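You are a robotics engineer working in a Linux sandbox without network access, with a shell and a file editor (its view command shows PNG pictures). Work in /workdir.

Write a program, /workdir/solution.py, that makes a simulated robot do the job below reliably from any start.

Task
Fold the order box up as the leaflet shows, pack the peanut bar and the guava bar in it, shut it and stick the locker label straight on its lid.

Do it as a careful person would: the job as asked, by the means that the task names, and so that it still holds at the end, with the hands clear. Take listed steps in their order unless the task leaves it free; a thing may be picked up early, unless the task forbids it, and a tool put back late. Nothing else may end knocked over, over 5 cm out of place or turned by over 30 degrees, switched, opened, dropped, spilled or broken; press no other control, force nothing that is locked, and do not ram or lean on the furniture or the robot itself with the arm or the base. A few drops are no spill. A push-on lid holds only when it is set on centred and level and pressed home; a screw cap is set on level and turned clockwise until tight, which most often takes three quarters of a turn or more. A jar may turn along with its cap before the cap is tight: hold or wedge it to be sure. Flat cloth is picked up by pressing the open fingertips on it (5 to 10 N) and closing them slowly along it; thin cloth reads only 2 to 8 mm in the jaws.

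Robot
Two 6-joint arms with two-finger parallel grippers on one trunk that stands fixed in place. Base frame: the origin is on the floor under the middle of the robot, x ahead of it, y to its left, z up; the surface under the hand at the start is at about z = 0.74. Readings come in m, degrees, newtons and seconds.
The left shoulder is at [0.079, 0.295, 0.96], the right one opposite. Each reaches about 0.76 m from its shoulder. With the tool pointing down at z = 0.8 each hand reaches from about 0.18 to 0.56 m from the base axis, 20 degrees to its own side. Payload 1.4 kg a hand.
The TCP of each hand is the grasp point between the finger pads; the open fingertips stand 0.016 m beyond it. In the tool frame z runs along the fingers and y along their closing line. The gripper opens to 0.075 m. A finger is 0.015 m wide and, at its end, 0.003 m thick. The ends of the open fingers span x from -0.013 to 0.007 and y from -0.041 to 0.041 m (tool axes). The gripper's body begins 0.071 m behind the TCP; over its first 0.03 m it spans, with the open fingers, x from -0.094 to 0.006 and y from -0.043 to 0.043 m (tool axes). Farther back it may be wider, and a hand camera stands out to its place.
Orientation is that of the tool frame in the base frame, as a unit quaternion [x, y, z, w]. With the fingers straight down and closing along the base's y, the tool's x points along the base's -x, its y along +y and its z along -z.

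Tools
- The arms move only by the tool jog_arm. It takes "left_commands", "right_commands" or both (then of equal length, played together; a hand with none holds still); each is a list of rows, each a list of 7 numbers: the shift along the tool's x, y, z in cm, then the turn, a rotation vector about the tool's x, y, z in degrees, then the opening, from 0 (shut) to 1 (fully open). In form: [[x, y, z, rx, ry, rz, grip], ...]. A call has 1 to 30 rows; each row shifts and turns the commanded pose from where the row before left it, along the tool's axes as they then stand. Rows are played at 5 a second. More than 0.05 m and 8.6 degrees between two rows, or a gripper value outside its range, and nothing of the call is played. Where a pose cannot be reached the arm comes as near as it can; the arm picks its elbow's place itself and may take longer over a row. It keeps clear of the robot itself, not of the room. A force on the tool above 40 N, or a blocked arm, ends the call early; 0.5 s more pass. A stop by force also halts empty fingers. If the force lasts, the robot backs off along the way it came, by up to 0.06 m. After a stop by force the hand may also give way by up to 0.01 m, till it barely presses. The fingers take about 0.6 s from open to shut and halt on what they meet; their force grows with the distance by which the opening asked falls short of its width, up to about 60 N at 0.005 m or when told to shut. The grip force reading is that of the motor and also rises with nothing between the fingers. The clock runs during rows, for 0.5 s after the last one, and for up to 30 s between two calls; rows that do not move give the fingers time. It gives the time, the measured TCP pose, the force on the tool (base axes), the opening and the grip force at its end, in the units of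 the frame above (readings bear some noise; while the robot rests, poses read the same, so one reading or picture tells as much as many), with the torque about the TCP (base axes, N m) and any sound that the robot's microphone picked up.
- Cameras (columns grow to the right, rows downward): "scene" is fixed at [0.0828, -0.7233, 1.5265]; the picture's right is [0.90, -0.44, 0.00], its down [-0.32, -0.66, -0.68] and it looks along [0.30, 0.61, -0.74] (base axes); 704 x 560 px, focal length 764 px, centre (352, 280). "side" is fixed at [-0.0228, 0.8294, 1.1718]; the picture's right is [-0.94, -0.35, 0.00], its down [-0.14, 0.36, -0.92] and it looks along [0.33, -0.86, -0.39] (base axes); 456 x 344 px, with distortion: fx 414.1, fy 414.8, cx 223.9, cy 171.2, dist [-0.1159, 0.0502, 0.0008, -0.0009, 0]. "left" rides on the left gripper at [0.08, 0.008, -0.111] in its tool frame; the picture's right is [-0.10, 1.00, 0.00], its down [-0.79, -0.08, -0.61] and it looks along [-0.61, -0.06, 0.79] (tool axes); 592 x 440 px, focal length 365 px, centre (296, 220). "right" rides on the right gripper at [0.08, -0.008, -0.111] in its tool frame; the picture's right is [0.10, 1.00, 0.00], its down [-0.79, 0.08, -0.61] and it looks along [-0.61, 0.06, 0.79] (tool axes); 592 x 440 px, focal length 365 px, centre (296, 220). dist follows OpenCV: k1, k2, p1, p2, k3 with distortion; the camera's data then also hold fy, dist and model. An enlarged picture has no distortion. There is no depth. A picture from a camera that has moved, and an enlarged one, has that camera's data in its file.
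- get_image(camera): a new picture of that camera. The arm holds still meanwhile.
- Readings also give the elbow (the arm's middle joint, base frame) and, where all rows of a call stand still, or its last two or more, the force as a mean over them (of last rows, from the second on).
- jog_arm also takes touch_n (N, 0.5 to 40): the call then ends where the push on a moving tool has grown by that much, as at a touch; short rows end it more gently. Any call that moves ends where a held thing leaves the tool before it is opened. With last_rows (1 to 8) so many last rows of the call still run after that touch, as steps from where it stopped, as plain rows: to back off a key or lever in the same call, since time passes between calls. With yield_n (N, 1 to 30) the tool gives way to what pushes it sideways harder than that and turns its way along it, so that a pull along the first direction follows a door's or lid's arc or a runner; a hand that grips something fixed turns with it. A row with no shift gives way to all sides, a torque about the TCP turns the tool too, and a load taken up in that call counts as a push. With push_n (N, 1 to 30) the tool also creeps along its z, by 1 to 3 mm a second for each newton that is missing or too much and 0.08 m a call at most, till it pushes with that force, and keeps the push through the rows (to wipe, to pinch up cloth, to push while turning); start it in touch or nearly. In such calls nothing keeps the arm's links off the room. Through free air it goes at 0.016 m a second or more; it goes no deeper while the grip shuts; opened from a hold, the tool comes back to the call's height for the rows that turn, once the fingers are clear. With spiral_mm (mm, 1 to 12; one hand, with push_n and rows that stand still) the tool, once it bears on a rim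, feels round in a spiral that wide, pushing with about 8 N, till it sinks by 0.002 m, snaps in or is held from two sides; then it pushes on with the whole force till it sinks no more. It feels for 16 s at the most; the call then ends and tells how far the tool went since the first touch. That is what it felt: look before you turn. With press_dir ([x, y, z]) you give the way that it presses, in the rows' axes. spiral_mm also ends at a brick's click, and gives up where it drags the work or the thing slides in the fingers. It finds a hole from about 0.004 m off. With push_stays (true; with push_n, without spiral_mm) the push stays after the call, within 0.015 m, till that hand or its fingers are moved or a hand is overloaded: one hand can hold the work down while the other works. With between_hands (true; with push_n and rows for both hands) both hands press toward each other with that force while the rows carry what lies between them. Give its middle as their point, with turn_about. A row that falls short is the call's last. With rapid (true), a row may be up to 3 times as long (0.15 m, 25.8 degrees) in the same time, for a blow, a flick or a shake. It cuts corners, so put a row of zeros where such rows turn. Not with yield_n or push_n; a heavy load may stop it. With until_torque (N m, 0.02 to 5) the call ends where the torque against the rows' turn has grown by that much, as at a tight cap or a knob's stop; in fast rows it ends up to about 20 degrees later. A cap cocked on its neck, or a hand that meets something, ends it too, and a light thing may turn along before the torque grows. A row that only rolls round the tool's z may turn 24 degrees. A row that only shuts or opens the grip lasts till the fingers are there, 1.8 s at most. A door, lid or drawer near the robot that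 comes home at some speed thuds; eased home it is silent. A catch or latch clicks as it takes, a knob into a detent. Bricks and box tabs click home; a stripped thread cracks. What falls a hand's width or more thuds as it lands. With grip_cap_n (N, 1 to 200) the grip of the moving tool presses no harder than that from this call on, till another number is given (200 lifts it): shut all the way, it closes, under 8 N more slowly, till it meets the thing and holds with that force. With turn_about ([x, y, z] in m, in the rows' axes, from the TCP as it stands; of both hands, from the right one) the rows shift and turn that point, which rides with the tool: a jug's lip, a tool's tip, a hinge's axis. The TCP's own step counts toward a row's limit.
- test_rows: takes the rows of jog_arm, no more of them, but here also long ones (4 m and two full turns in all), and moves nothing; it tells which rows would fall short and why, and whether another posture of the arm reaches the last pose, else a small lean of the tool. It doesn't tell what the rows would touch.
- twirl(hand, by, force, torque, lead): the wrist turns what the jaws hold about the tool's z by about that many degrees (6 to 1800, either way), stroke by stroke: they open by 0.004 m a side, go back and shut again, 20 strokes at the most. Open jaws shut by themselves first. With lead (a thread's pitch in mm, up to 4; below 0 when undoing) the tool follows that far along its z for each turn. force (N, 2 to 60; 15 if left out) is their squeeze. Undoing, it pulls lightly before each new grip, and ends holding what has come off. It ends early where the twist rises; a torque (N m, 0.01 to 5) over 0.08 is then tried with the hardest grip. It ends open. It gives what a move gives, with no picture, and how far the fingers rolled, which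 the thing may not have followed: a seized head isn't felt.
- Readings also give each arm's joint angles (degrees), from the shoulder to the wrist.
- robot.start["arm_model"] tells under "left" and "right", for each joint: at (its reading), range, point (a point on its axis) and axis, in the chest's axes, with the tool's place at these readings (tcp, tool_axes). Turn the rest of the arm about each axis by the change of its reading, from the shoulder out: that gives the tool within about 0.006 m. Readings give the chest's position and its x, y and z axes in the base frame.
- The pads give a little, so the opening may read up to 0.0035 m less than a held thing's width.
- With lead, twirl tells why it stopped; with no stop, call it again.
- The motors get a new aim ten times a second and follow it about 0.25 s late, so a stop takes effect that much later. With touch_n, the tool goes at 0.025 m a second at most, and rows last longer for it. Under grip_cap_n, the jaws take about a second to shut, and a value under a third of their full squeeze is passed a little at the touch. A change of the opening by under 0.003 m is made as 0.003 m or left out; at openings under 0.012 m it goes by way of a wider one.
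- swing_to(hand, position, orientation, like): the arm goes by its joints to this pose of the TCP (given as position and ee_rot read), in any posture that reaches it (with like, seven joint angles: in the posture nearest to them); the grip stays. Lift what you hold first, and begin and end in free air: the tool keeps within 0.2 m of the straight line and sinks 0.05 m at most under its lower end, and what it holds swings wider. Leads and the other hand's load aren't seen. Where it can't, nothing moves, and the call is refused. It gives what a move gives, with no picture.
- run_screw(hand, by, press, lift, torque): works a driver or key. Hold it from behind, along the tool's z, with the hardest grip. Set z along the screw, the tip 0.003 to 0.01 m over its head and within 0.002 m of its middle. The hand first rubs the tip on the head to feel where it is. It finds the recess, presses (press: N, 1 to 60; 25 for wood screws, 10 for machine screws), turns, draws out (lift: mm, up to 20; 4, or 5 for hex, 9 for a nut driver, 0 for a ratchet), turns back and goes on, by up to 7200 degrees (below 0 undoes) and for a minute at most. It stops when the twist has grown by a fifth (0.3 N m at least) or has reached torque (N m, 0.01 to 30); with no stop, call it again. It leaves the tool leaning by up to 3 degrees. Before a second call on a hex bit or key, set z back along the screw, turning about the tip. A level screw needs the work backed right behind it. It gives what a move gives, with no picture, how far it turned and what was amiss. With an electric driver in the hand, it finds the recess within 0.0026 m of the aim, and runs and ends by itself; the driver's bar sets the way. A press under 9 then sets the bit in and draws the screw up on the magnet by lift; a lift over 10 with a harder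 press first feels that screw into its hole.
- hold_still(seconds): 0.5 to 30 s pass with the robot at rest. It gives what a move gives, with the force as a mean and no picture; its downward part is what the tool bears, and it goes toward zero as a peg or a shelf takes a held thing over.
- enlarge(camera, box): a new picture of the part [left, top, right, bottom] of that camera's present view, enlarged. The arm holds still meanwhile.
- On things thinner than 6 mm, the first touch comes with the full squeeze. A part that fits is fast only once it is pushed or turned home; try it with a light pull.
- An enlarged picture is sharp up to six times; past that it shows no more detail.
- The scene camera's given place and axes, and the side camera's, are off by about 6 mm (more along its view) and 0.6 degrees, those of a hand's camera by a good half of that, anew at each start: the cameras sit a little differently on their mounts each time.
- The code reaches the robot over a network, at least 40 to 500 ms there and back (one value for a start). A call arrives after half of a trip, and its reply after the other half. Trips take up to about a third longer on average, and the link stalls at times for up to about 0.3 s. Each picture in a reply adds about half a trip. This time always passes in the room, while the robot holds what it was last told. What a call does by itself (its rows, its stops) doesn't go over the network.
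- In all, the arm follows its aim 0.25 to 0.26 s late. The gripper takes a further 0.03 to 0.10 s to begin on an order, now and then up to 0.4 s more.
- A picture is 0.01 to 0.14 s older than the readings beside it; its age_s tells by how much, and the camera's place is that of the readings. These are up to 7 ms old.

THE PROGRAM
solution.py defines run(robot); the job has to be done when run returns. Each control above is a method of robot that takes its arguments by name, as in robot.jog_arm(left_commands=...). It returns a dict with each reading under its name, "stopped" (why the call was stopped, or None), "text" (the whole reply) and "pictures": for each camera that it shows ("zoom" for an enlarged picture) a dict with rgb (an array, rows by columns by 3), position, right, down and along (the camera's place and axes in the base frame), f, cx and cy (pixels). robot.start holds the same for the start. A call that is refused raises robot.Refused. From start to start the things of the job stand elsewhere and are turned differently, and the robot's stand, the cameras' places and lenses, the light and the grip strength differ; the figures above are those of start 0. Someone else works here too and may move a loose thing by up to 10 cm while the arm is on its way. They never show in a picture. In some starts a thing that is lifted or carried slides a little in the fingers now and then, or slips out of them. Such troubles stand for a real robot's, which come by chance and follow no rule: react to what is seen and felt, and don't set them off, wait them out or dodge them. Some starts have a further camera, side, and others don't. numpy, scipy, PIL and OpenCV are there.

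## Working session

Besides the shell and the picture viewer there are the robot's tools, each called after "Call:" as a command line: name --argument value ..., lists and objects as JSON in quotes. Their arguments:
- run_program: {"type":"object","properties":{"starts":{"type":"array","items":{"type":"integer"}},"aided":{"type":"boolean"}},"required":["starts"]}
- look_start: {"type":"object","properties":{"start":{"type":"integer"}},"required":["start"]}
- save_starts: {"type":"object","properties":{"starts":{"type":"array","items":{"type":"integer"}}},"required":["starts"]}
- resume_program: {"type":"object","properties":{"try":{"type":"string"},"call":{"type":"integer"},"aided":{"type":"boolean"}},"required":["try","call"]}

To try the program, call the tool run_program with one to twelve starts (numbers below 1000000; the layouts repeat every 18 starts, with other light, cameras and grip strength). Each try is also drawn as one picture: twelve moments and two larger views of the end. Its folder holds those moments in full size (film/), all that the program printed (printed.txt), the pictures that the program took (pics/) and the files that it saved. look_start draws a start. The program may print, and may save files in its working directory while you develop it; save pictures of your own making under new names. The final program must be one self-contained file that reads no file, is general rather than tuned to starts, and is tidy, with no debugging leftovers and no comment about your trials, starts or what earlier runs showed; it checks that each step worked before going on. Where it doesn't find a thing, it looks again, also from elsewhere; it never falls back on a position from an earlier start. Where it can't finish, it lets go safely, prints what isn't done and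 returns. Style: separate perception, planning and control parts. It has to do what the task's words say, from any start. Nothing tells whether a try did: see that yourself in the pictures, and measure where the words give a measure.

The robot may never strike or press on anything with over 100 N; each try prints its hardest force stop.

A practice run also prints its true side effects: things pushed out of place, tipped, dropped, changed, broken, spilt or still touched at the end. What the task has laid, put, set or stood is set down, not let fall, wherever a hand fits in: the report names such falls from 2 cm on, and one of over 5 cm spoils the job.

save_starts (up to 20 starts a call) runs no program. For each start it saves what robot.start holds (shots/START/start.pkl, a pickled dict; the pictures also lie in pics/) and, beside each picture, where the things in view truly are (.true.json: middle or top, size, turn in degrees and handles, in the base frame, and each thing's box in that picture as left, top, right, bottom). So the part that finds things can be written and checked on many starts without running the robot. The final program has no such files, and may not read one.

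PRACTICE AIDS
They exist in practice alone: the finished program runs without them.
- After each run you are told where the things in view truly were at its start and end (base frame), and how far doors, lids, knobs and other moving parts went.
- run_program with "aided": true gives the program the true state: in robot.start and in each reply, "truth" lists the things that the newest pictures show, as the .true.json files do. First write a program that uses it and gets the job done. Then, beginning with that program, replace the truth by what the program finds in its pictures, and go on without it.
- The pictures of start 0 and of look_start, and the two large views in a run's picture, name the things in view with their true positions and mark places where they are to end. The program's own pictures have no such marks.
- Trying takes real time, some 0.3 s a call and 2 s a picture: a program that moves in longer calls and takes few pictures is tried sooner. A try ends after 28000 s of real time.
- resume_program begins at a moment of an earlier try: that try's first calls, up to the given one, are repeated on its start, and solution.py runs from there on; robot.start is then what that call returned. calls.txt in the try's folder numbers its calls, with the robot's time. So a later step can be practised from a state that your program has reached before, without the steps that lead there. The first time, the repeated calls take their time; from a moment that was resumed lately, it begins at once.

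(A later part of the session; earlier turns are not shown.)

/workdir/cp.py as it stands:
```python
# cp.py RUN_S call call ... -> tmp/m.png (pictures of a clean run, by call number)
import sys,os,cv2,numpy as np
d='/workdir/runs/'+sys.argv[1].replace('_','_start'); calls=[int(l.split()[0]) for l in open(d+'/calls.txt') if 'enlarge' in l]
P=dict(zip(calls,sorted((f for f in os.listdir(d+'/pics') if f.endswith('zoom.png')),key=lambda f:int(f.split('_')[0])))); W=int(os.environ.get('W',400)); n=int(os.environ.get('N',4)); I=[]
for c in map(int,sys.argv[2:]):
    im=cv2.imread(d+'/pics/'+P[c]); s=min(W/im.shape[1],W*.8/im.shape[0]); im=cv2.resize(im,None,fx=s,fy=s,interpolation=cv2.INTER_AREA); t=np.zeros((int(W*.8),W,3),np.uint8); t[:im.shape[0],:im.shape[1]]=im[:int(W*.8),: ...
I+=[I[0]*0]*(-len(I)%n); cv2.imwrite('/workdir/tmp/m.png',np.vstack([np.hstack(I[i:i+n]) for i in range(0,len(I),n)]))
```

View /workdir/runs/137_start231/film.png

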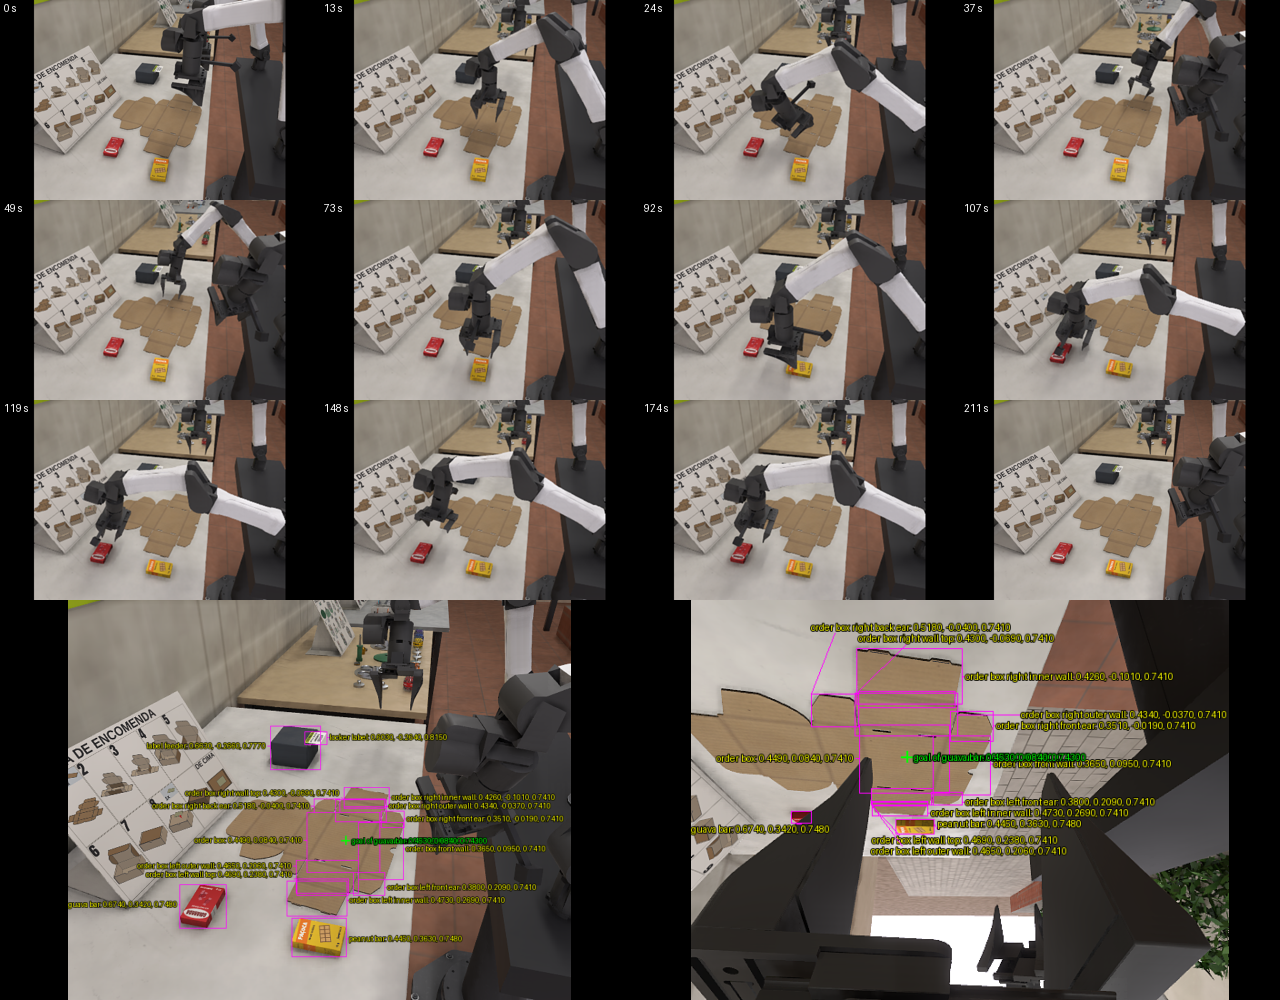

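```bash
cd /workdir && W=330 N=4 python3 cp.py 137_231 72 97 107 122 && cp tmp/m.png tmp/m1.png; sed -n 575,643p runs/137_start234/calls.txt | awk '{printf "%s:%s:%s ", $1,$2,substr($4,1,1)}'; python3 - <<'E'
import cv2,numpy as np
a=cv2.imread('/workdir/tmp/m1.png'); F=[cv2.imread('/workdir/runs/137_start231/film/'+f) for f in('07_107s.png','08_119s.png','09_148s.png','10_174s.png')]
print(F[0].shape)
h,w=F[0].shape[:2]; F=[cv2.resize(f[int(h*.35):int(h*.95),int(w*.1):int(w*.7)],(330,264)) for f in F]
cv2.imwrite('/workdir/tmp/m.png',np.vstack([a,np.hstack(F)]))
E
sed -n 110,203p src/g2_eyes.py
```

```text
575:987.8:e 576:988.1:e 577:988.3:e 578:988.5:e 579:989.5:j 580:991.6:j 581:992.4:j 582:994.6:j 583:998.5:j 584:998.6:e 585:998.9:e 586:999.1:e 587:999.3:e 588:999.6:e 589:1001.8:j 590:1002.0:e 591:1004.3:j 592:1006.1:j 593:1007.2:j 594:1008.2:j 595:1009.3:j 596:1010.1:j 597:1011.2:j 598:1012.2:j 599:1013.2:j 600:1014.3:j 601:1015.8:j 602:1016.9:j 603:1017.7:j 604:1019.8:j 605:1020.6:j 606:1022.9:j 607:1024.8:j 608:1024.9:e 609:1025.1:e 610:1025.3:e 611:1025.5:e 612:1025.8:e 613:1026.1:e 614:1026.3:e 615:1026.6:e 616:1026.8:e 617:1027.0:e 618:1029.2:j 619:1029.3:e 620:1029.5:e 621:1029.8:e 622:1031.8:j 623:1031.9:e 624:1032.1:e 625:1032.3:e 626:1034.3:j 627:1034.5:e 628:1034.7:e 629:1034.9:e 630:1036.9:j 631:1037.0:e 632:1037.3:e 633:1037.5:e 634:1042.5:j 635:1042.6:e 636:1042.8:e 637:1043.0:e 638:1048.0:j 639:1048.2:e 640:1048.4:e 641:1048.6:e 642:1051.6:j 643:1051.7:e (400, 640, 3)
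        world.leaflet = foot if merit > 0.35 else None
        world.label = self.locate("label", world.label)
        for name in BARS:
            world.bars[name] = self.locate(name, world.bars.get(name))
        self.hands.park(*SIDES)

    def _overviews(self, place, face=Z):
        """Ways for a free hand to look down on a place: the more squarely on its face the better, with some chance among them."""
        moves, sides = [], [side for side in SIDES if side != self.hands.carrying]
        for side, heading, lean in product(sides, range(-120, 121, 30), leans(0, 20, 35, 50)):
            tip = pose(hand(heading, lean), place) @ pose(p=(0.03, 0, -0.19))
            slope = 1 - face @ unit((tip @ self.body.arms[side].model.mount)[:3, 3] - place)
            moves.append(Move(side, [Step(tip, WIDEST)], 2 * slope + np.hypot(*lean) / 80 + self.hands.planner.random.random() / 2))
        return moves

    def _from_above(self, places):
        """Takes a hand to look down on each place of a list, which may grow meanwhile, and names its camera."""
        for _ in range(14):
            if places:
                try:
                    move = self.hands.planner.best(self._overviews(places.pop(0)), (), limit=3.0)
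                    self.hands.approach(move)
                except Failure:
                    continue
                yield move.side

    def spot(self, camera, name, near=None, height=None, glimpses=None):
        """The pose of a bar or the label as one camera shows it, or None. Where only a part of it shows, that is a glimpse."""
        height = height or LOOKS[name][2]
        found = None if near is None else fit_thing(self.view(camera, around(near[:3, 3], 0.08)), name, height)
        if found is None:
            for place, _ in patches(self.view(camera), name, height)[:1]:
                found = fit_thing(self.view(camera, around(place[:3, 3], 0.09)), name, height)
                if glimpses is not None:
                    glimpses.insert(0, place[:3, 3])
        if name in BARS and near is not None and found is not None and found[:3, 0] @ near[:3, 0] < 0:
            found = slid(found, (0, 0, 180))
        return found

    def locate(self, name, near=None, first=()):
        places = ([] if near is None else [near[:3, 3]]) + SEARCHED[::-1 if name == "label" else 1]
        for camera in in_turn(first, self.fixed, self._from_above(places)):
            found = self.spot(camera, name, near, glimpses=places)
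            if found is not None:
                return found
        raise Failure("the %s isn't seen" % name)

    def is_in_box(self, name):
        middle = self.world.box[:3, 3]
        for camera in in_turn(SIDES, self.fixed, self._from_above([middle])):
            for place, _ in patches(self.view(camera, around(middle, 0.12)), name, TABLE + CARD + BAR[2])[:1]:
                if (np.abs((inv(self.world.box) @ place)[:2, 3]) < (0.05, 0.078)).all():
                    return True
        return False

    def held_strip(self, guess, move):
        """The pose of the label's strip in the hand that is about to make this move, which the other hand
        comes to look at; None if it isn't there."""
        for _ in range(3):
            with suppress(Failure):
                overview = self.hands.planner.best_beside(self._overviews(guess[:3, 3], guess[:3, 2]), (), move, 0.06)
                if overview.cost < 6:
                    self.hands.travel(overview.side, overview.steps[0].tip, WIDEST)
            strip = fit_strip([self.view(camera, around(guess[:3, 3], 0.07)) for camera in (*self.fixed, *SIDES)], guess)
            if strip is not None:
                return strip
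        return None

    def label_on(self, place):
        """The pose of the label if it is seen to lie about there, else None."""
        for camera in in_turn(self.fixed, SIDES, self._from_above([place[:3, 3]] * 2)):
            label = self.spot(camera, "label", place, place[2, 3])
            if label is not None and gap(label, place)[0] < 0.04:
                return label
        return None

    def look(self, cameras=None, reach=8):
        """Measures the box and its creases, and tells how far it has moved."""
        world = self.world
        cameras, fast = cameras or [*self.fixed, *SIDES], NAMES if world.is_flat else world.fast
        views = [self.view(camera, around(world.corners(), 0.04)) for camera in cameras]
        fit = fit_box(views, world.box, world.angles, world.worked, fast, reach)
        if fit.support()[1] < 0.85 and 5 < world.angles["bottom"] + world.angles["back"] < 60:
            rocked = {**world.angles, "bottom": world.angles["back"], "back": world.angles["bottom"]}
            fit = better(fit, fit_box(views, world.box, rocked, world.worked, fast, reach))
        if fit.support()[1] < 0.55:
            views = [self.view(camera, around(world.corners(), 0.12)) for camera in cameras]
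            box = search_box(views, world.angles, yaw_of(world.box) + np.arange(-42, 43, 6))
            fit = better(fit, fit_box(views, box, world.angles, world.worked, fast, 20))
            if fit.support()[1] < 0.3:
                raise Failure("the box isn't seen")
        distance = apart(fit.box, world.box)
        world.box, world.angles, world.worked = fit.box, fit.angles, {}
        return distance
```

View /workdir/tmp/m.png

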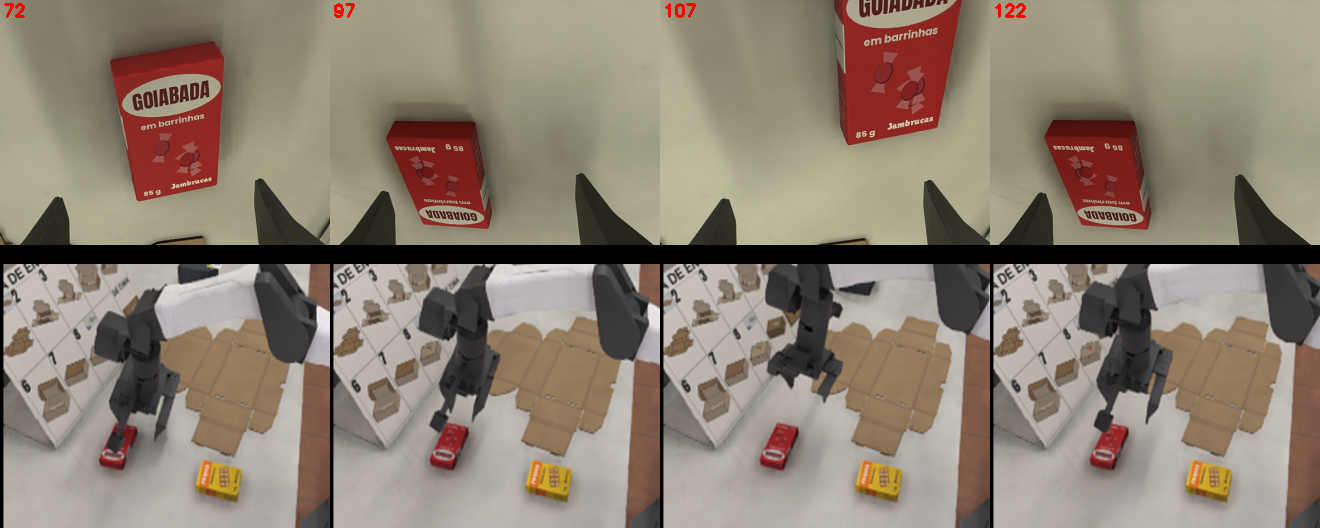

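```bash
cd /workdir; W=330 N=4 python3 cp.py 137_234 588 590 612 614 619 623 627 631; sed -n 1,150p src/c3_things.py | sed -n 1,95p
```

```text
def grid(xs, ys, z):
    return np.stack(np.broadcast_arrays(xs[:, None], ys, z), axis=-1)


WORK_AREA = grid(np.arange(0.15, 0.65, 0.012), np.arange(-0.33, 0.33, 0.012), TABLE).reshape(-1, 1, 3)


def table_colour(picture):
    view = View(picture, camera_pose(picture), 1.0)
    colours = view.sample(view.project(WORK_AREA))[:, 0]
    colours = colours[colours[:, 2] > 0.8 * np.percentile(colours[colours[:, 2] > 1, 2], 90)]
    return np.median(colours, axis=0)


def search_box(views, angles, yaws):
    """The pose in which the box, folded as it is, has card inside its edges and none outside."""
    frames, edges = np.array(list(panel_frames(angles).values()))[EDGE_PANEL], EDGES
    rims = [np.einsum("nij,nj->ni", frames[:, :3, :3], edges[:, :3] + by * edges[:, 3:6]) + frames[:, :3, 3] for by in (-0.011, 0.011)]
    scores = 0.0
    for view in views:
        inner, outer = (rim[edges[:, 6] > 0][::6] for rim in rims)
        mask = np.maximum(is_card(view.image), 0.5 * (view.image[..., 1] < 0.4)).astype(np.float32) - 0.5
        scores += np.array([sum(sign * view.sample(view.project(WORK_AREA + rim @ rot(Z, yaw).T), mask).sum(axis=1)
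                                for sign, rim in ((2, inner), (-1, outer))) for yaw in yaws])
    turn, spot = np.unravel_index(scores.argmax(), scores.shape)
    return pose(rot(Z, yaws[turn]), WORK_AREA[spot, 0] + Z * CARD / 2)


def align_to_blank(view, box):
    """Roughly, the place from which the flat blank would have the silhouette that a view shows."""
    cell, middle = 0.004, 100
    blank = np.full((2 * middle, 2 * middle), -1.0)
    for panel in PANELS.values():
        cv2.fillPoly(blank, [np.int32(np.round(panel.outline[:, 1::-1] / cell + middle))], 1.0)
    blank, cardness = cv2.GaussianBlur(blank, (0, 0), 2.5), view.cardness[::3, ::3]
    rays, cardness = view.rays()[::3, ::3][cardness != 0], cardness[cardness != 0]

    def misses(values):
        place = inv(box) @ misplaced(view.place, values)
        ways = rays @ place[:3, :3].T
        spots = place[:2, 3] + ways[:, :2] * place[2, 3] / np.maximum(-ways[:, 2:], 0.01)
        expected = map_coordinates(blank, spots.T / cell + middle, order=1, mode="nearest")
        return np.r_[0.6 * (expected - cardness), values / np.repeat(view.doubt, 3)]

    return misplaced(view.place, least_squares(misses, np.zeros(6), x_scale=np.repeat(view.doubt, 3), max_nfev=30).x)


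def is_yellow(warm, red):
    return (warm - red > 0.58) & (red > 0.12)


def is_red(warm, red):
    return (red > 0.4) & (warm - red < 0.3 * red)


def is_lime(warm, red):
    return (warm - red > 0.5) & (red < 0.03)


# What is looked for: colour, size and height of the middle. Of the label it is the strip along its far edge.
LOOKS = {"peanut bar": (is_yellow, BAR, TABLE + BAR[2] / 2),
         "guava bar": (is_red, BAR, TABLE + BAR[2] / 2),
         "label": (is_lime, np.array([0.0105, 0.076, 0.0]), TABLE + FEEDER[2] + 0.0005)}
STRIP_TO_LABEL = pose(p=(-0.0178, 0.0, 0.0))


def patches(view, name, height):
    """The patches of a thing's colour that lie over the table, largest first: where each is, and its outline."""
    mask = LOOKS[name][0](*tints(view.image)) & (view.image[..., 0] > 0.15)
    bridge = int(0.007 * view.f / np.linalg.norm(view.place[:3, 3] - WORK_AREA.mean(axis=0))) * 2 + 3
    mask = cv2.morphologyEx(cv2.medianBlur(mask.astype(np.uint8), 3), cv2.MORPH_CLOSE, np.ones((bridge, bridge), np.uint8))
    found = []
    for outline in cv2.findContours(mask, cv2.RETR_EXTERNAL, cv2.CHAIN_APPROX_SIMPLE)[0]:
        ray = view.place[:3, :3] @ np.r_[((outline.min(axis=0) + outline.max(axis=0))[0] / 2 - view.centre) / view.f, 1]
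        depth = (height - view.place[2, 3]) / ray[2]
        place, area = view.place[:3, 3] + depth * ray, cv2.contourArea(outline) * (depth / view.f) ** 2
        if depth > 0 and 0.1 < place[0] < 0.82 and abs(place[1]) < 0.72 and 5e-5 < area < 0.01:
            found.append((area, pose(p=place), outline[:, 0]))
    return [entry[1:] for entry in sorted(found, key=lambda entry: -entry[0])]


def fit_thing(view, name, height):
    """The pose of a thing that lies level with its middle at this height; None if the view doesn't show it whole."""
    corners = np.array(list(product((-0.5, 0.5), repeat=3))) * LOOKS[name][1]
    ways = np.array([cos(np.arange(0, 360, 3)), sin(np.arange(0, 360, 3))])
    for start, outline in patches(view, name, height)[:3]:
        extent, pixel = (outline @ ways).max(axis=0), (inv(view.place) @ start)[2, 3] / view.f / MM

        def placed(values):
            return shifted(slid(start, [*values[:2], wrap(values[2], 180)]), values[4] * MM * Z)

        def misses(values):
            return np.r_[((view.project(apply(placed(values), corners)) @ ways).max(axis=0) - extent) * pixel - values[3],
                         values[4] / view.doubt[0] * 0.8]
```

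View /workdir/tmp/m.png

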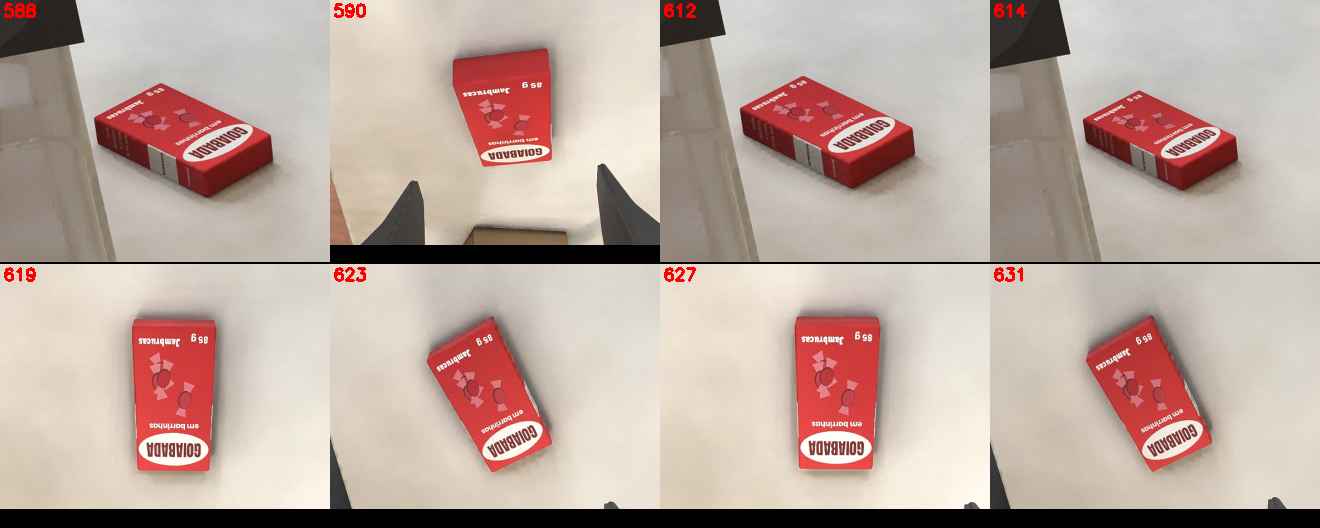

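```bash
cd /workdir; cat exp/e71.py; cat exp/e72.py
```

```text
def main(job):
    job.attempt(*job.stages()[0]); V.stage=0; w,h=job.world,job.hands; b=h.body; R=np.random.default_rng(V.key)
    def ways(bar):
        m=bar_shifts(bar,[(0,bar)]); return [replace(x,cost=x.cost+3*(x.note[0]!=(-30,0))) for x in m]
    ask=PLAN[int(os.getcwd().split('start')[-1])]
    for name in ('guava bar','peanut bar'):
        try:
            for _ in range(3):
                move,w.bars[name]=job.reach_for(name,w.bars[name],ways,[name]); taking,laying=sections(move); side=move.side; a=h.arms[side]
                h.lead(side,taking[:3]); job.eyes.view(side)
                if np.linalg.norm((truething(name)-w.bars[name])[:2,3])<.009: break
                h.lead(side,taking[1::-1]); w.bars[name]=job.eyes.locate(name,w.bars[name])
        except Failure as e: log('X skip',name,e); continue
        o=[]; dead=0
        for i in range(200):
            h.lead(side,[Step(shifted(taking[2].tip@pose(rot(Z,R.uniform(-1,1)),(0,R.uniform(-.002,.002),0)),R.uniform(-.001,.004)*Z),(ask+6)*MM)])
            b._move_fingers(side,(ask+3)*MM,1); q=a.opening*1e3; c=a.command; t=V.t; b._move_fingers(side,ask*MM,2); st=c is not a.command
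            o.append('%.1f:%.1f/%.1f%s(%.1f)'%(q,a.opening*1e3,a.grip,'!'*st,V.t-t))
            dead=dead+1 if a.grip<.4 else 0
            if dead>4: break
        log('X',name[0],0,ask,' '.join(o))
        b._move_fingers(side,.075,2); h.lead(side,taking[1::-1])
def run(robot):
    def show(t,r): print(t,'o %.1f g %.1f'%(r['left_opening']*1e3,r['left_finger_force']),r.get('stopped') or '',end=' | ')
    def go(o,n,**k):
        r=robot.jog_arm(left_commands=[[0.0]*6+[o/75]]*n,**k); show(o,r); return r
    show('start',robot.start); print()
    for less in (0,1,3):
        go(56-less,1,grip_cap_n=200.0); go(53-less,2); go(50-less,2)
        for i in range(3): show('h',robot.hold_still(seconds=0.5))
        print()
    go(75,2)
```

```bash
cd /workdir; cat > exp/e84.py <<'E'
def run(robot):
    def f(r): return '%.1f/%.1f%s'%(r['left_opening']*1e3,r['left_finger_force'],'!'*bool(r.get('stopped')))
    def go(o,n,**k): return robot.jog_arm(left_commands=[[0.0]*6+[o/75]]*n,**k)
    print('start',f(robot.start),[t for t in robot.get_image(camera='left')['truth'] if 'guava' in t['name']])
    robot.hold_still(seconds=0.53); o=[]; dead=0
    for i in range(40):
        r=go(50,2); o.append(f(r)); dead+=r['left_finger_force']<.5
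        if dead>3: break
        o.append('%.1f'%(go(53,2)['left_opening']*1e3))
    print(*o); print([t for t in robot.get_image(camera='left')['truth'] if 'guava' in t['name']]); go(75,2)
E
cp exp/e84.py solution.py; for d in runs/123_*; do grep " X " $d/log.txt | awk '{n=0;for(i=7;i<=NF;i++) if($i~/!/)n++; print FILENAME,$4,$6,NF-6,"stops",n,$7,$8,$9,$10,"...",$(NF-6),$(NF-5),$(NF-4)}'; done
```

```text
- g 50 176 stops 95 53.0:50.3/2.2(1.8) 52.6:50.3/3.2(1.4) 53.4:49.5/4.9!(1.8) 52.6:50.3/3.4(1.3) ... 53.0:49.9/0.1(1.3) 53.0:50.3/2.3(1.3) 53.4:50.3/0.0(1.4)
- p 50 18 stops 5 52.6:50.3/3.9(1.3) 53.4:49.9/6.2!(1.8) 53.0:50.7/3.5(1.3) 52.6:50.3/3.8(1.3) ... 52.6:50.3/5.5(1.3) 52.6:50.3/4.6(1.3) 53.4:49.9/0.2!(1.4)
- g 50 102 stops 59 53.1:50.5/2.7(1.1) 53.4:49.0/5.4(1.1) 53.1:50.5/2.2(1.2) 53.4:49.3/4.5(1.2) ... 53.1:50.5/2.7(1.1) 53.4:49.0/5.3(1.1) 53.1:49.9/0.1!(1.6)
- p 50 193 stops 103 53.1:50.5/3.5(1.1) 52.5:50.2/4.1(1.1) 53.4:49.6/7.9!(1.6) 53.4:49.3/8.1!(1.6) ... 52.5:50.5/4.5(1.1) 53.4:49.6/7.2!(1.1) 53.4:50.5/0.1(1.1)
- g 51 5 stops 0 54.0:50.8/0.1(1.9) 53.8:50.8/0.2(1.5) 53.8:50.8/0.0(1.4) 53.8:50.8/0.1(1.5) ... 0 51 54.0:50.8/0.1(1.9)
- p 51 6 stops 0 53.8:51.2/2.0(1.4) 54.2:50.7/0.1(2.0) 53.7:50.7/0.1(1.4) 53.7:50.7/0.0(1.4) ... 51 53.8:51.2/2.0(1.4) 54.2:50.7/0.1(2.0)
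- g 50 172 stops 111 53.1:50.5/3.2(1.1) 53.5:49.5/4.9!(1.6) 52.5:50.2/4.0(1.1) 53.1:50.8/2.8(1.2) ... 53.5:49.5/5.7!(1.6) 53.5:49.5/5.8!(1.6) 53.5:50.5/0.1(1.2)
- p 50 93 stops 37 53.1:50.8/3.6(1.1) 52.8:50.5/4.2(1.2) 53.5:49.8/7.6!(1.6) 52.8:50.5/3.9(1.1) ... 53.1:50.8/4.5(1.2) 52.8:50.5/5.5(1.1) 53.5:49.8/0.1!(1.7)
- g 51 5 stops 0 54.0:51.5/0.0(1.6) 54.5:51.5/0.0(1.0) 54.5:51.5/0.0(1.1) 54.5:51.5/0.0(1.1) ... 0 51 54.0:51.5/0.0(1.6)
- p 51 8 stops 0 54.0:50.5/0.0(1.6) 53.8:50.7/0.0(1.1) 53.8:50.7/0.5(1.1) 53.8:50.7/0.0(1.0) ... 53.8:50.7/0.0(1.1) 53.8:50.7/0.5(1.1) 53.8:50.7/0.0(1.0)
- g 50 200 stops 121 52.9:49.5/4.6!(1.5) 53.6:49.2/5.1(1.0) 53.4:49.5/4.6(0.9) 53.4:49.5/4.6!(1.0) ... 53.1:49.0/6.7!(0.9) 53.1:49.7/4.5!(0.9) 52.7:49.7/4.5!(1.5)
- p 50 79 stops 36 52.9:49.5/8.7!(1.5) 53.6:49.9/6.1!(1.5) 52.9:50.6/3.1(0.9) 53.6:49.9/6.8!(1.5) ... 52.7:50.4/4.5(1.0) 53.6:50.1/5.8!(1.6) 53.1:49.7/0.1!(1.5)
```

Call:
resume_program --try "137_start234" --call 594 --aided true

```text
start 234: the program ran to its end; ended at 1018 s after 11 calls; force stops 0; side effects: ob guava broken; picture: runs/138_start234/film.png
truly, at the start (base frame, m): order box middle [0.346, 0.009, 0.741], turned -71.0 degrees; peanut bar middle [0.411, 0.255, 0.748], turned 12.0 degrees; order box inside top [0.35, 0.01, 0.743], turned -71.0 degrees; guava bar middle [0.297, 0.344, 0.748], turned -157.0 degrees; locker label middle [0.269, -0.398, 0.815], turned -74.0 degrees; order box front wall middle [0.265, -0.019, 0.741], turned to 0.0 degrees (shut 90.0, open 0.0); order box left inner wall middle [0.286, 0.185, 0.741], turned to 0.0 degrees (shut 90.0, open 0.0); order box right front ear middle [0.303, -0.127, 0.741], turned to -0.0 degrees (shut 90.0, open 0.0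); order box left wall top middle [0.296, 0.155, 0.741], turned to 0.0 degrees (shut 90.0, open 0.0); order box left back ear middle [0.389, 0.144, 0.741], turned to 0.0 degrees (shut 90.0, open 0.0); order box left outer wall middle [0.306, 0.124, 0.741], turned to -0.0 degrees (shut 90.0, open 0.0); order box right outer wall middle [0.386, -0.107, 0.741], turned to -0.0 degrees (shut 90.0, open 0.0); order box left front ear middle [0.229, 0.09, 0.741], turned to -0.0 degrees (shut 90.0, open 0.0); order box right wall top middle [0.396, -0.138, 0.741], turned to 0.0 degrees (shut 90.0, open 0.0); order box left lid wing middle [0.474, 0.161, 0.741], turned to 0.0 degrees (shut 90.0, open 0.0); order box back wall middle [0.427, 0.036, 0.741], turned to -0.0 degrees (shut 90.0, open 0.0)
truly, at the end (base frame, m): order box middle [0.382, 0.027, 0.741], turned -90.0 degrees; peanut bar middle [0.384, -0.002, 0.751], turned 90.0 degrees; order box inside top [0.386, 0.027, 0.743], turned -90.0 degrees; guava bar middle [0.301, 0.336, 0.748], turned -157.0 degrees; locker label middle [0.269, -0.398, 0.815], turned -74.0 degrees; label feeder middle [0.326, -0.382, 0.777], turned -74.0 degrees; order box left front ear middle [0.35, 0.117, 0.769], turned to 89.5 degrees (shut 90.0, open 0.0); order box left outer wall middle [0.382, 0.12, 0.771], turned to 89.5 degrees (shut 90.0, open 0.0); order box left wall top middle [0.382, 0.117, 0.8], turned to 88.3 degrees (shut 90.0, open 0.0); order box left inner wall middle [0.382, 0.113, 0.771], turned to 91.0 degrees (shut 90.0, open 0.0); order box left back ear middle [0.414, 0.117, 0.769], turned to 89.5 degrees (shut 90.0, open 0.0); order box left lid wing middle [0.439, 0.13, 0.855], turned to 0.0 degrees (shut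 90.0, open 0.0); order box right lid wing middle [0.438, -0.077, 0.855], turned to 0.1 degrees (shut 90.0, open 0.0); order box right wall top middle [0.381, -0.063, 0.8], turned to 89.1 degrees (shut 90.0, open 0.0); order box right front ear middle [0.35, -0.063, 0.769], turned to 89.5 degrees (shut 90.0, open 0.0); order box right outer wall middle [0.381, -0.067, 0.771], turned to 89.5 degrees (shut 90.0, open 0.0)
truly, parts that move: order box front wall turns from 90 (shut) to 0 (open) degrees: 0 at the start, 0 to 149.7 on the way, 89.5 at the end; order box left inner wall turns from 90 (shut) to 0 (open) degrees: 0 at the start, 0 to 109.1 on the way, 91 at the end; order box right front ear turns from 90 (shut) to 0 (open) degrees: -0 at the start, -40.1 to 154.6 on the way, 89.5 at the end; order box left wall top turns from 90 (shut) to 0 (open) degrees: 0 at the start, -0.2 to 91.6 on the way, 88.3 at the end; order box left back ear turns from 90 (shut) to 0 (open) degrees: 0 at the start, -27.8 to 153.4 on the way, 89.5 at the end; order box left outer wall turns from 90 (shut) to 0 (open) degrees: -0 at the start, -0 to 90.5 on the way, 89.5 at the end; order box right outer wall turns from 90 (shut) to 0 (open) degrees: -0 at the start, -0 to 90.5 on the way, 89.5 at the end; order box left front ear turns from 90 (shut) to 0 (open) degrees: -0 at the start, -40.1 to 154.9 on the way, 89.5 at the end
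start 52.9/0.1 [{'name': 'guava bar', 'centre': [0.302, 0.337, 0.748], 'size': [0.052, 0.085, 0.017], 'yaw': -157.0, 'tilt': 0, 'foot_top_z': [0.74, 0.757]}]
49.9/0.1 52.9 50.0/0.1 53.0 50.0/0.0 53.0 50.0/0.1
[{'name': 'guava bar', 'centre': [0.301, 0.336, 0.748], 'size': [0.052, 0.085, 0.017], 'yaw': -157.0, 'tilt': 0, 'foot_top_z': [0.74, 0.757]}]
```

```bash
cd /workdir && cat > exp/e85.py <<'E'
import numpy as np
from scipy.spatial.transform import Rotation
def run(robot):
    S=robot.start; t=[t for t in robot.get_image(camera='left')['truth'] if 'guava' in t['name']][0]
    R=Rotation.from_quat(S['left_ee_rot']).as_matrix()
    print(S['left_opening'],S['left_finger_force'],S['left_force'],t['centre'],t['yaw'],t['tilt'],'in tool',np.round((np.array(t['centre'])-S['left_position'])@R*1e3,1))
E
cp exp/e85.py solution.py
```

```text
(no output)
```

Call:
resume_program --try "137_start234" --call 594 --aided true

```text
start 234: the program ran to its end; ended at 1008 s after 1 calls; force stops 0; side effects: ob guava broken; picture: runs/139_start234/film.png
truly, at the start (base frame, m): order box middle [0.346, 0.009, 0.741], turned -71.0 degrees; peanut bar middle [0.411, 0.255, 0.748], turned 12.0 degrees; order box inside top [0.35, 0.01, 0.743], turned -71.0 degrees; guava bar middle [0.297, 0.344, 0.748], turned -157.0 degrees; locker label middle [0.269, -0.398, 0.815], turned -74.0 degrees; order box front wall middle [0.265, -0.019, 0.741], turned to 0.0 degrees (shut 90.0, open 0.0); order box left inner wall middle [0.286, 0.185, 0.741], turned to 0.0 degrees (shut 90.0, open 0.0); order box right front ear middle [0.303, -0.127, 0.741], turned to -0.0 degrees (shut 90.0, open 0.0); order box left wall top middle [0.296, 0.155, 0.741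], turned to 0.0 degrees (shut 90.0, open 0.0); order box left back ear middle [0.389, 0.144, 0.741], turned to 0.0 degrees (shut 90.0, open 0.0); order box left outer wall middle [0.306, 0.124, 0.741], turned to -0.0 degrees (shut 90.0, open 0.0); order box right outer wall middle [0.386, -0.107, 0.741], turned to -0.0 degrees (shut 90.0, open 0.0); order box left front ear middle [0.229, 0.09, 0.741], turned to -0.0 degrees (shut 90.0, open 0.0); order box right wall top middle [0.396, -0.138, 0.741], turned to 0.0 degrees (shut 90.0, open 0.0); order box left lid wing middle [0.474, 0.161, 0.741], turned to 0.0 degrees (shut 90.0, open 0.0); order box back wall middle [0.427, 0.036, 0.741], turned to -0.0 degrees (shut 90.0, open 0.0)
truly, at the end (base frame, m): order box middle [0.382, 0.027, 0.741], turned -90.0 degrees; peanut bar middle [0.384, -0.002, 0.751], turned 90.0 degrees; order box inside top [0.386, 0.027, 0.743], turned -90.0 degrees; guava bar middle [0.302, 0.337, 0.748], turned -157.0 degrees; locker label middle [0.269, -0.398, 0.815], turned -74.0 degrees; label feeder middle [0.326, -0.382, 0.777], turned -74.0 degrees; order box left outer wall middle [0.382, 0.12, 0.771], turned to 89.5 degrees (shut 90.0, open 0.0); order box left wall top middle [0.382, 0.117, 0.8], turned to 88.3 degrees (shut 90.0, open 0.0); order box left inner wall middle [0.382, 0.113, 0.771], turned to 91.0 degrees (shut 90.0, open 0.0); order box left back ear middle [0.414, 0.117, 0.769], turned to 89.5 degrees (shut 90.0, open 0.0); order box left lid wing middle [0.439, 0.13, 0.855], turned to 0.0 degrees (shut 90.0, open 0.0); order box right lid wing middle [0.438, -0.077, 0.855], turned to 0.1 degrees (shut 90.0, open 0.0); order box right wall top middle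 [0.381, -0.063, 0.8], turned to 89.1 degrees (shut 90.0, open 0.0); order box right outer wall middle [0.381, -0.067, 0.771], turned to 89.5 degrees (shut 90.0, open 0.0); order box right inner wall middle [0.381, -0.06, 0.771], turned to 90.2 degrees (shut 90.0, open 0.0); order box front wall middle [0.325, 0.027, 0.77], turned to 89.5 degrees (shut 90.0, open 0.0)
truly, parts that move: order box front wall turns from 90 (shut) to 0 (open) degrees: 0 at the start, 0 to 89.5 on the way, 89.5 at the end; order box left inner wall turns from 90 (shut) to 0 (open) degrees: 0 at the start, 0 to 91 on the way, 91 at the end; order box right front ear turns from 90 (shut) to 0 (open) degrees: -0 at the start, -0 to -0 on the way, -0 at the end; order box left wall top turns from 90 (shut) to 0 (open) degrees: 0 at the start, 0 to 88.3 on the way, 88.3 at the end; order box left back ear turns from 90 (shut) to 0 (open) degrees: 0 at the start, 0 to 89.5 on the way, 89.5 at the end; order box left outer wall turns from 90 (shut) to 0 (open) degrees: -0 at the start, -0 to 89.5 on the way, 89.5 at the end; order box right outer wall turns from 90 (shut) to 0 (open) degrees: -0 at the start, -0 to 89.5 on the way, 89.5 at the end; order box left front ear turns from 90 (shut) to 0 (open) degrees: -0 at the start, -0 to -0 on the way, -0 at the end
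0.0529 0.1 [-0.1, 1.2, 2.7] [0.302, 0.337, 0.748] -157.0 0 in tool [-5.6  4.3 11.1]
```

```bash
cd /workdir; cat > exp/e85.py <<'E'
import numpy as np
from scipy.spatial.transform import Rotation
def run(robot):
    def go(o,n,**k): return robot.jog_arm(left_commands=[[0.0]*6+[o/75]]*n,**k)
    def show(S):
        t=[t for t in robot.enlarge(camera='left',box=[130,110,460,400])['truth'] if 'guava' in t['name']][0]
        R=Rotation.from_quat(S['left_ee_rot']).as_matrix()
        print(S['left_opening'],S['left_finger_force'],S['left_force'],t['centre'],t['yaw'],t['tilt'],'in tool',np.round((np.array(t['centre'])-S['left_position'])@R*1e3,1),S.get('stopped'))
    show(robot.start); show(go(56,1,grip_cap_n=200.0)); show(go(53,2)); show(go(75,2))
E
cp exp/e85.py solution.py
```

```text
(no output)
```

Call:
resume_program --try "137_start234" --call 592 --aided true

```text
start 234: the program ran to its end; ended at 1010 s after 7 calls; force stops 0; side effects: ob guava broken; picture: runs/140_start234/film.png
truly, at the start (base frame, m): order box middle [0.346, 0.009, 0.741], turned -71.0 degrees; peanut bar middle [0.411, 0.255, 0.748], turned 12.0 degrees; order box inside top [0.35, 0.01, 0.743], turned -71.0 degrees; guava bar middle [0.297, 0.344, 0.748], turned -157.0 degrees; locker label middle [0.269, -0.398, 0.815], turned -74.0 degrees; order box front wall middle [0.265, -0.019, 0.741], turned to 0.0 degrees (shut 90.0, open 0.0); order box left inner wall middle [0.286, 0.185, 0.741], turned to 0.0 degrees (shut 90.0, open 0.0); order box right front ear middle [0.303, -0.127, 0.741], turned to -0.0 degrees (shut 90.0, open 0.0); order box left wall top middle [0.296, 0.155, 0.741], turned to 0.0 degrees (shut 90.0, open 0.0); order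 box left back ear middle [0.389, 0.144, 0.741], turned to 0.0 degrees (shut 90.0, open 0.0); order box left outer wall middle [0.306, 0.124, 0.741], turned to -0.0 degrees (shut 90.0, open 0.0); order box right outer wall middle [0.386, -0.107, 0.741], turned to -0.0 degrees (shut 90.0, open 0.0); order box left front ear middle [0.229, 0.09, 0.741], turned to -0.0 degrees (shut 90.0, open 0.0); order box right wall top middle [0.396, -0.138, 0.741], turned to 0.0 degrees (shut 90.0, open 0.0); order box left lid wing middle [0.474, 0.161, 0.741], turned to 0.0 degrees (shut 90.0, open 0.0); order box back wall middle [0.427, 0.036, 0.741], turned to -0.0 degrees (shut 90.0, open 0.0)
truly, at the end (base frame, m): order box middle [0.382, 0.027, 0.741], turned -90.0 degrees; peanut bar middle [0.384, -0.002, 0.751], turned 90.0 degrees; order box inside top [0.386, 0.027, 0.743], turned -90.0 degrees; guava bar middle [0.302, 0.337, 0.748], turned -157.0 degrees; locker label middle [0.269, -0.398, 0.815], turned -74.0 degrees; label feeder middle [0.326, -0.382, 0.777], turned -74.0 degrees; order box left front ear middle [0.35, 0.117, 0.769], turned to 89.5 degrees (shut 90.0, open 0.0); order box left outer wall middle [0.382, 0.12, 0.771], turned to 89.5 degrees (shut 90.0, open 0.0); order box left wall top middle [0.382, 0.117, 0.8], turned to 88.3 degrees (shut 90.0, open 0.0); order box left inner wall middle [0.382, 0.113, 0.771], turned to 91.0 degrees (shut 90.0, open 0.0); order box left back ear middle [0.414, 0.117, 0.769], turned to 89.5 degrees (shut 90.0, open 0.0); order box left lid wing middle [0.439, 0.13, 0.855], turned to 0.0 degrees (shut 90.0, open 0.0); order box right lid wing middle [0.438, -0.077, 0.855], turned to 0.1 degrees (shut 90.0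, open 0.0); order box right wall top middle [0.381, -0.063, 0.8], turned to 89.1 degrees (shut 90.0, open 0.0); order box right front ear middle [0.35, -0.063, 0.769], turned to 89.5 degrees (shut 90.0, open 0.0); order box right outer wall middle [0.381, -0.067, 0.771], turned to 89.5 degrees (shut 90.0, open 0.0)
truly, parts that move: order box front wall turns from 90 (shut) to 0 (open) degrees: 0 at the start, 0 to 149.7 on the way, 89.5 at the end; order box left inner wall turns from 90 (shut) to 0 (open) degrees: 0 at the start, 0 to 109.1 on the way, 91 at the end; order box right front ear turns from 90 (shut) to 0 (open) degrees: -0 at the start, -40.1 to 154.6 on the way, 89.5 at the end; order box left wall top turns from 90 (shut) to 0 (open) degrees: 0 at the start, -0.2 to 91.6 on the way, 88.3 at the end; order box left back ear turns from 90 (shut) to 0 (open) degrees: 0 at the start, -27.8 to 153.4 on the way, 89.5 at the end; order box left outer wall turns from 90 (shut) to 0 (open) degrees: -0 at the start, -0 to 90.5 on the way, 89.5 at the end; order box right outer wall turns from 90 (shut) to 0 (open) degrees: -0 at the start, -0 to 90.5 on the way, 89.5 at the end; order box left front ear turns from 90 (shut) to 0 (open) degrees: -0 at the start, -40.1 to 154.9 on the way, 89.5 at the end
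0.0749 0.0 [-0.2, 1.9, 3.1] [0.302, 0.337, 0.748] -157.0 0 in tool [-5.5  4.6 11.8] None
0.0559 0.1 [-0.1, 2.9, 3.9] [0.302, 0.337, 0.748] -157.0 0 in tool [-5.4  4.2 11.1] None
0.0529 0.1 [-0.7, 0.8, 3.2] [0.302, 0.337, 0.748] -157.0 0 in tool [-5.5  4.3 11.2] None
0.0749 0.1 [-1.2, 1.3, 3.2] [0.302, 0.337, 0.748] -157.0 0 in tool [-4.9  4.6 10.9] None
```

```bash
cd /workdir && cat > zm.py <<'E'
# zm.py RUN_S [n last] -> tmp/m.png, the last zoom pictures of a run
import sys,os,cv2,numpy as np
d='/workdir/runs/'+sys.argv[1].replace('_','_start')+'/pics/'; F=sorted((f for f in os.listdir(d) if f.endswith('zoom.png')),key=lambda f:int(f.split('_')[0]))[-int(sys.argv[2]):]
I=[cv2.resize(cv2.imread(d+f),(330,290),interpolation=cv2.INTER_AREA) for f in F]; I+=[I[0]*0]*(-len(I)%4); cv2.imwrite('/workdir/tmp/m.png',np.vstack([np.hstack(I[i:i+4]) for i in range(0,len(I),4)]))
E
python3 zm.py 140_234 4
```

```text
(no output)
```

View /workdir/tmp/m.png

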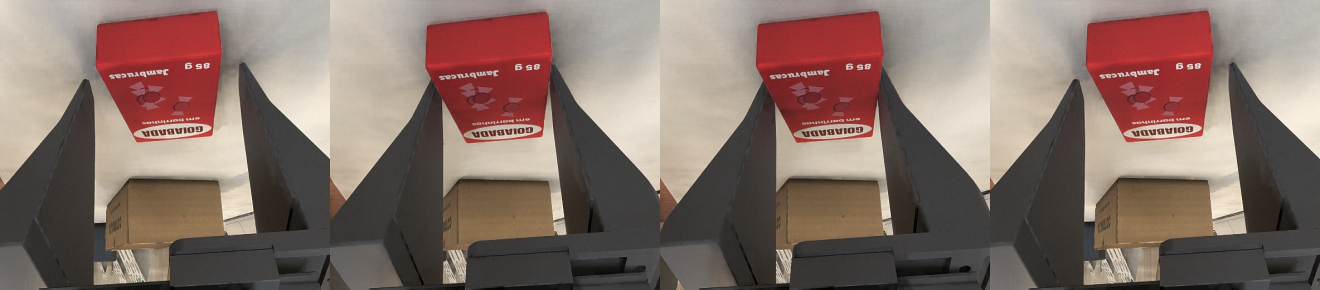

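```bash
cd /workdir && sed -n 470,590p runs/137_start234/calls.txt | awk '{printf "%s%s ", $1,substr($4,1,1)} $4!="enlarge"{printf "(%.1f) ",$2-t} {t=$2}'; ls runs/137_start234/film
```

```text
470e 471e 472e 473e 474j (6.9) 475e 476e 477e 478j (2.4) 479j (3.5) 480j (1.0) 481j (3.7) 482e 483e 484e 485j (6.1) 486j (2.7) 487h (8.6) 488j (3.8) 489s (0.8) 490s (0.9) 491j (1.3) 492j (1.8) 493j (2.5) 494j (1.5) 495j (1.6) 496j (0.8) 497j (2.5) 498j (1.0) 499j (2.1) 500j (0.9) 501j (2.0) 502j (3.9) 503j (3.8) 504e 505e 506e 507e 508j (6.8) 509e 510e 511e 512j (2.0) 513j (1.0) 514j (1.8) 515h (1.7) 516j (2.0) 517j (3.5) 518e 519e 520e 521e 522j (5.4) 523e 524e 525e 526j (2.4) 527j (2.8) 528j (1.9) 529j (1.6) 530j (0.8) 531j (2.1) 532j (3.2) 533e 534e 535e 536e 537e 538e 539j (3.7) 540e 541j (2.4) 542j (1.0) 543j (1.1) 544j (1.8) 545j (1.6) 546j (1.5) 547j (1.1) 548j (3.9) 549e 550e 551e 552e 553j (1.6) 554j (3.4) 555j (1.9) 556j (0.9) 557j (3.0) 558e 559e 560j (4.6) 561e 562j (2.4) 563j (1.8) 564j (1.1) 565j (1.0) 566j (1.5) 567j (1.1) 568j (1.5) 569j (1.0) 570j (0.9) 571j (1.0) 572j (1.1) 573j (1.1) 574j (3.7) 575e 576e 577e 578e 579j (1.0) 580j (2.1) 581j (0.8) 582j (2.2) 583j (3.9) 584e 585e 586e 587e 588e 589j (2.2) 590e 00_0s.png
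01_41s.png
02_77s.png
03_141s.png
04_203s.png
05_286s.png
06_365s.png
07_505s.png
08_699s.png
09_863s.png
10_1010s.png
11_1144s.png
```

```bash
cd /workdir; cat > exp/e85.py <<'E'
import numpy as np
from scipy.spatial.transform import Rotation
def run(robot):
    def go(o,n,**k): return robot.jog_arm(left_commands=[[0.0]*6+[o/75]]*n,**k)
    def show(S):
        t=[t for t in robot.enlarge(camera='left',box=[130,110,460,400])['truth'] if 'guava' in t['name']][0]
        R=Rotation.from_quat(S['left_ee_rot']).as_matrix()
        print(S['left_opening'],S['left_finger_force'],S['left_force'],t['centre'],t['yaw'],t['tilt'],'in tool',np.round((np.array(t['centre'])-S['left_position'])@R*1e3,1),S.get('stopped'))
    show(robot.start); show(go(56,1,grip_cap_n=200.0)); show(go(53,2)); show(go(50,2)); go(75,2)
E
cp exp/e85.py solution.py
```

```text
(no output)
```

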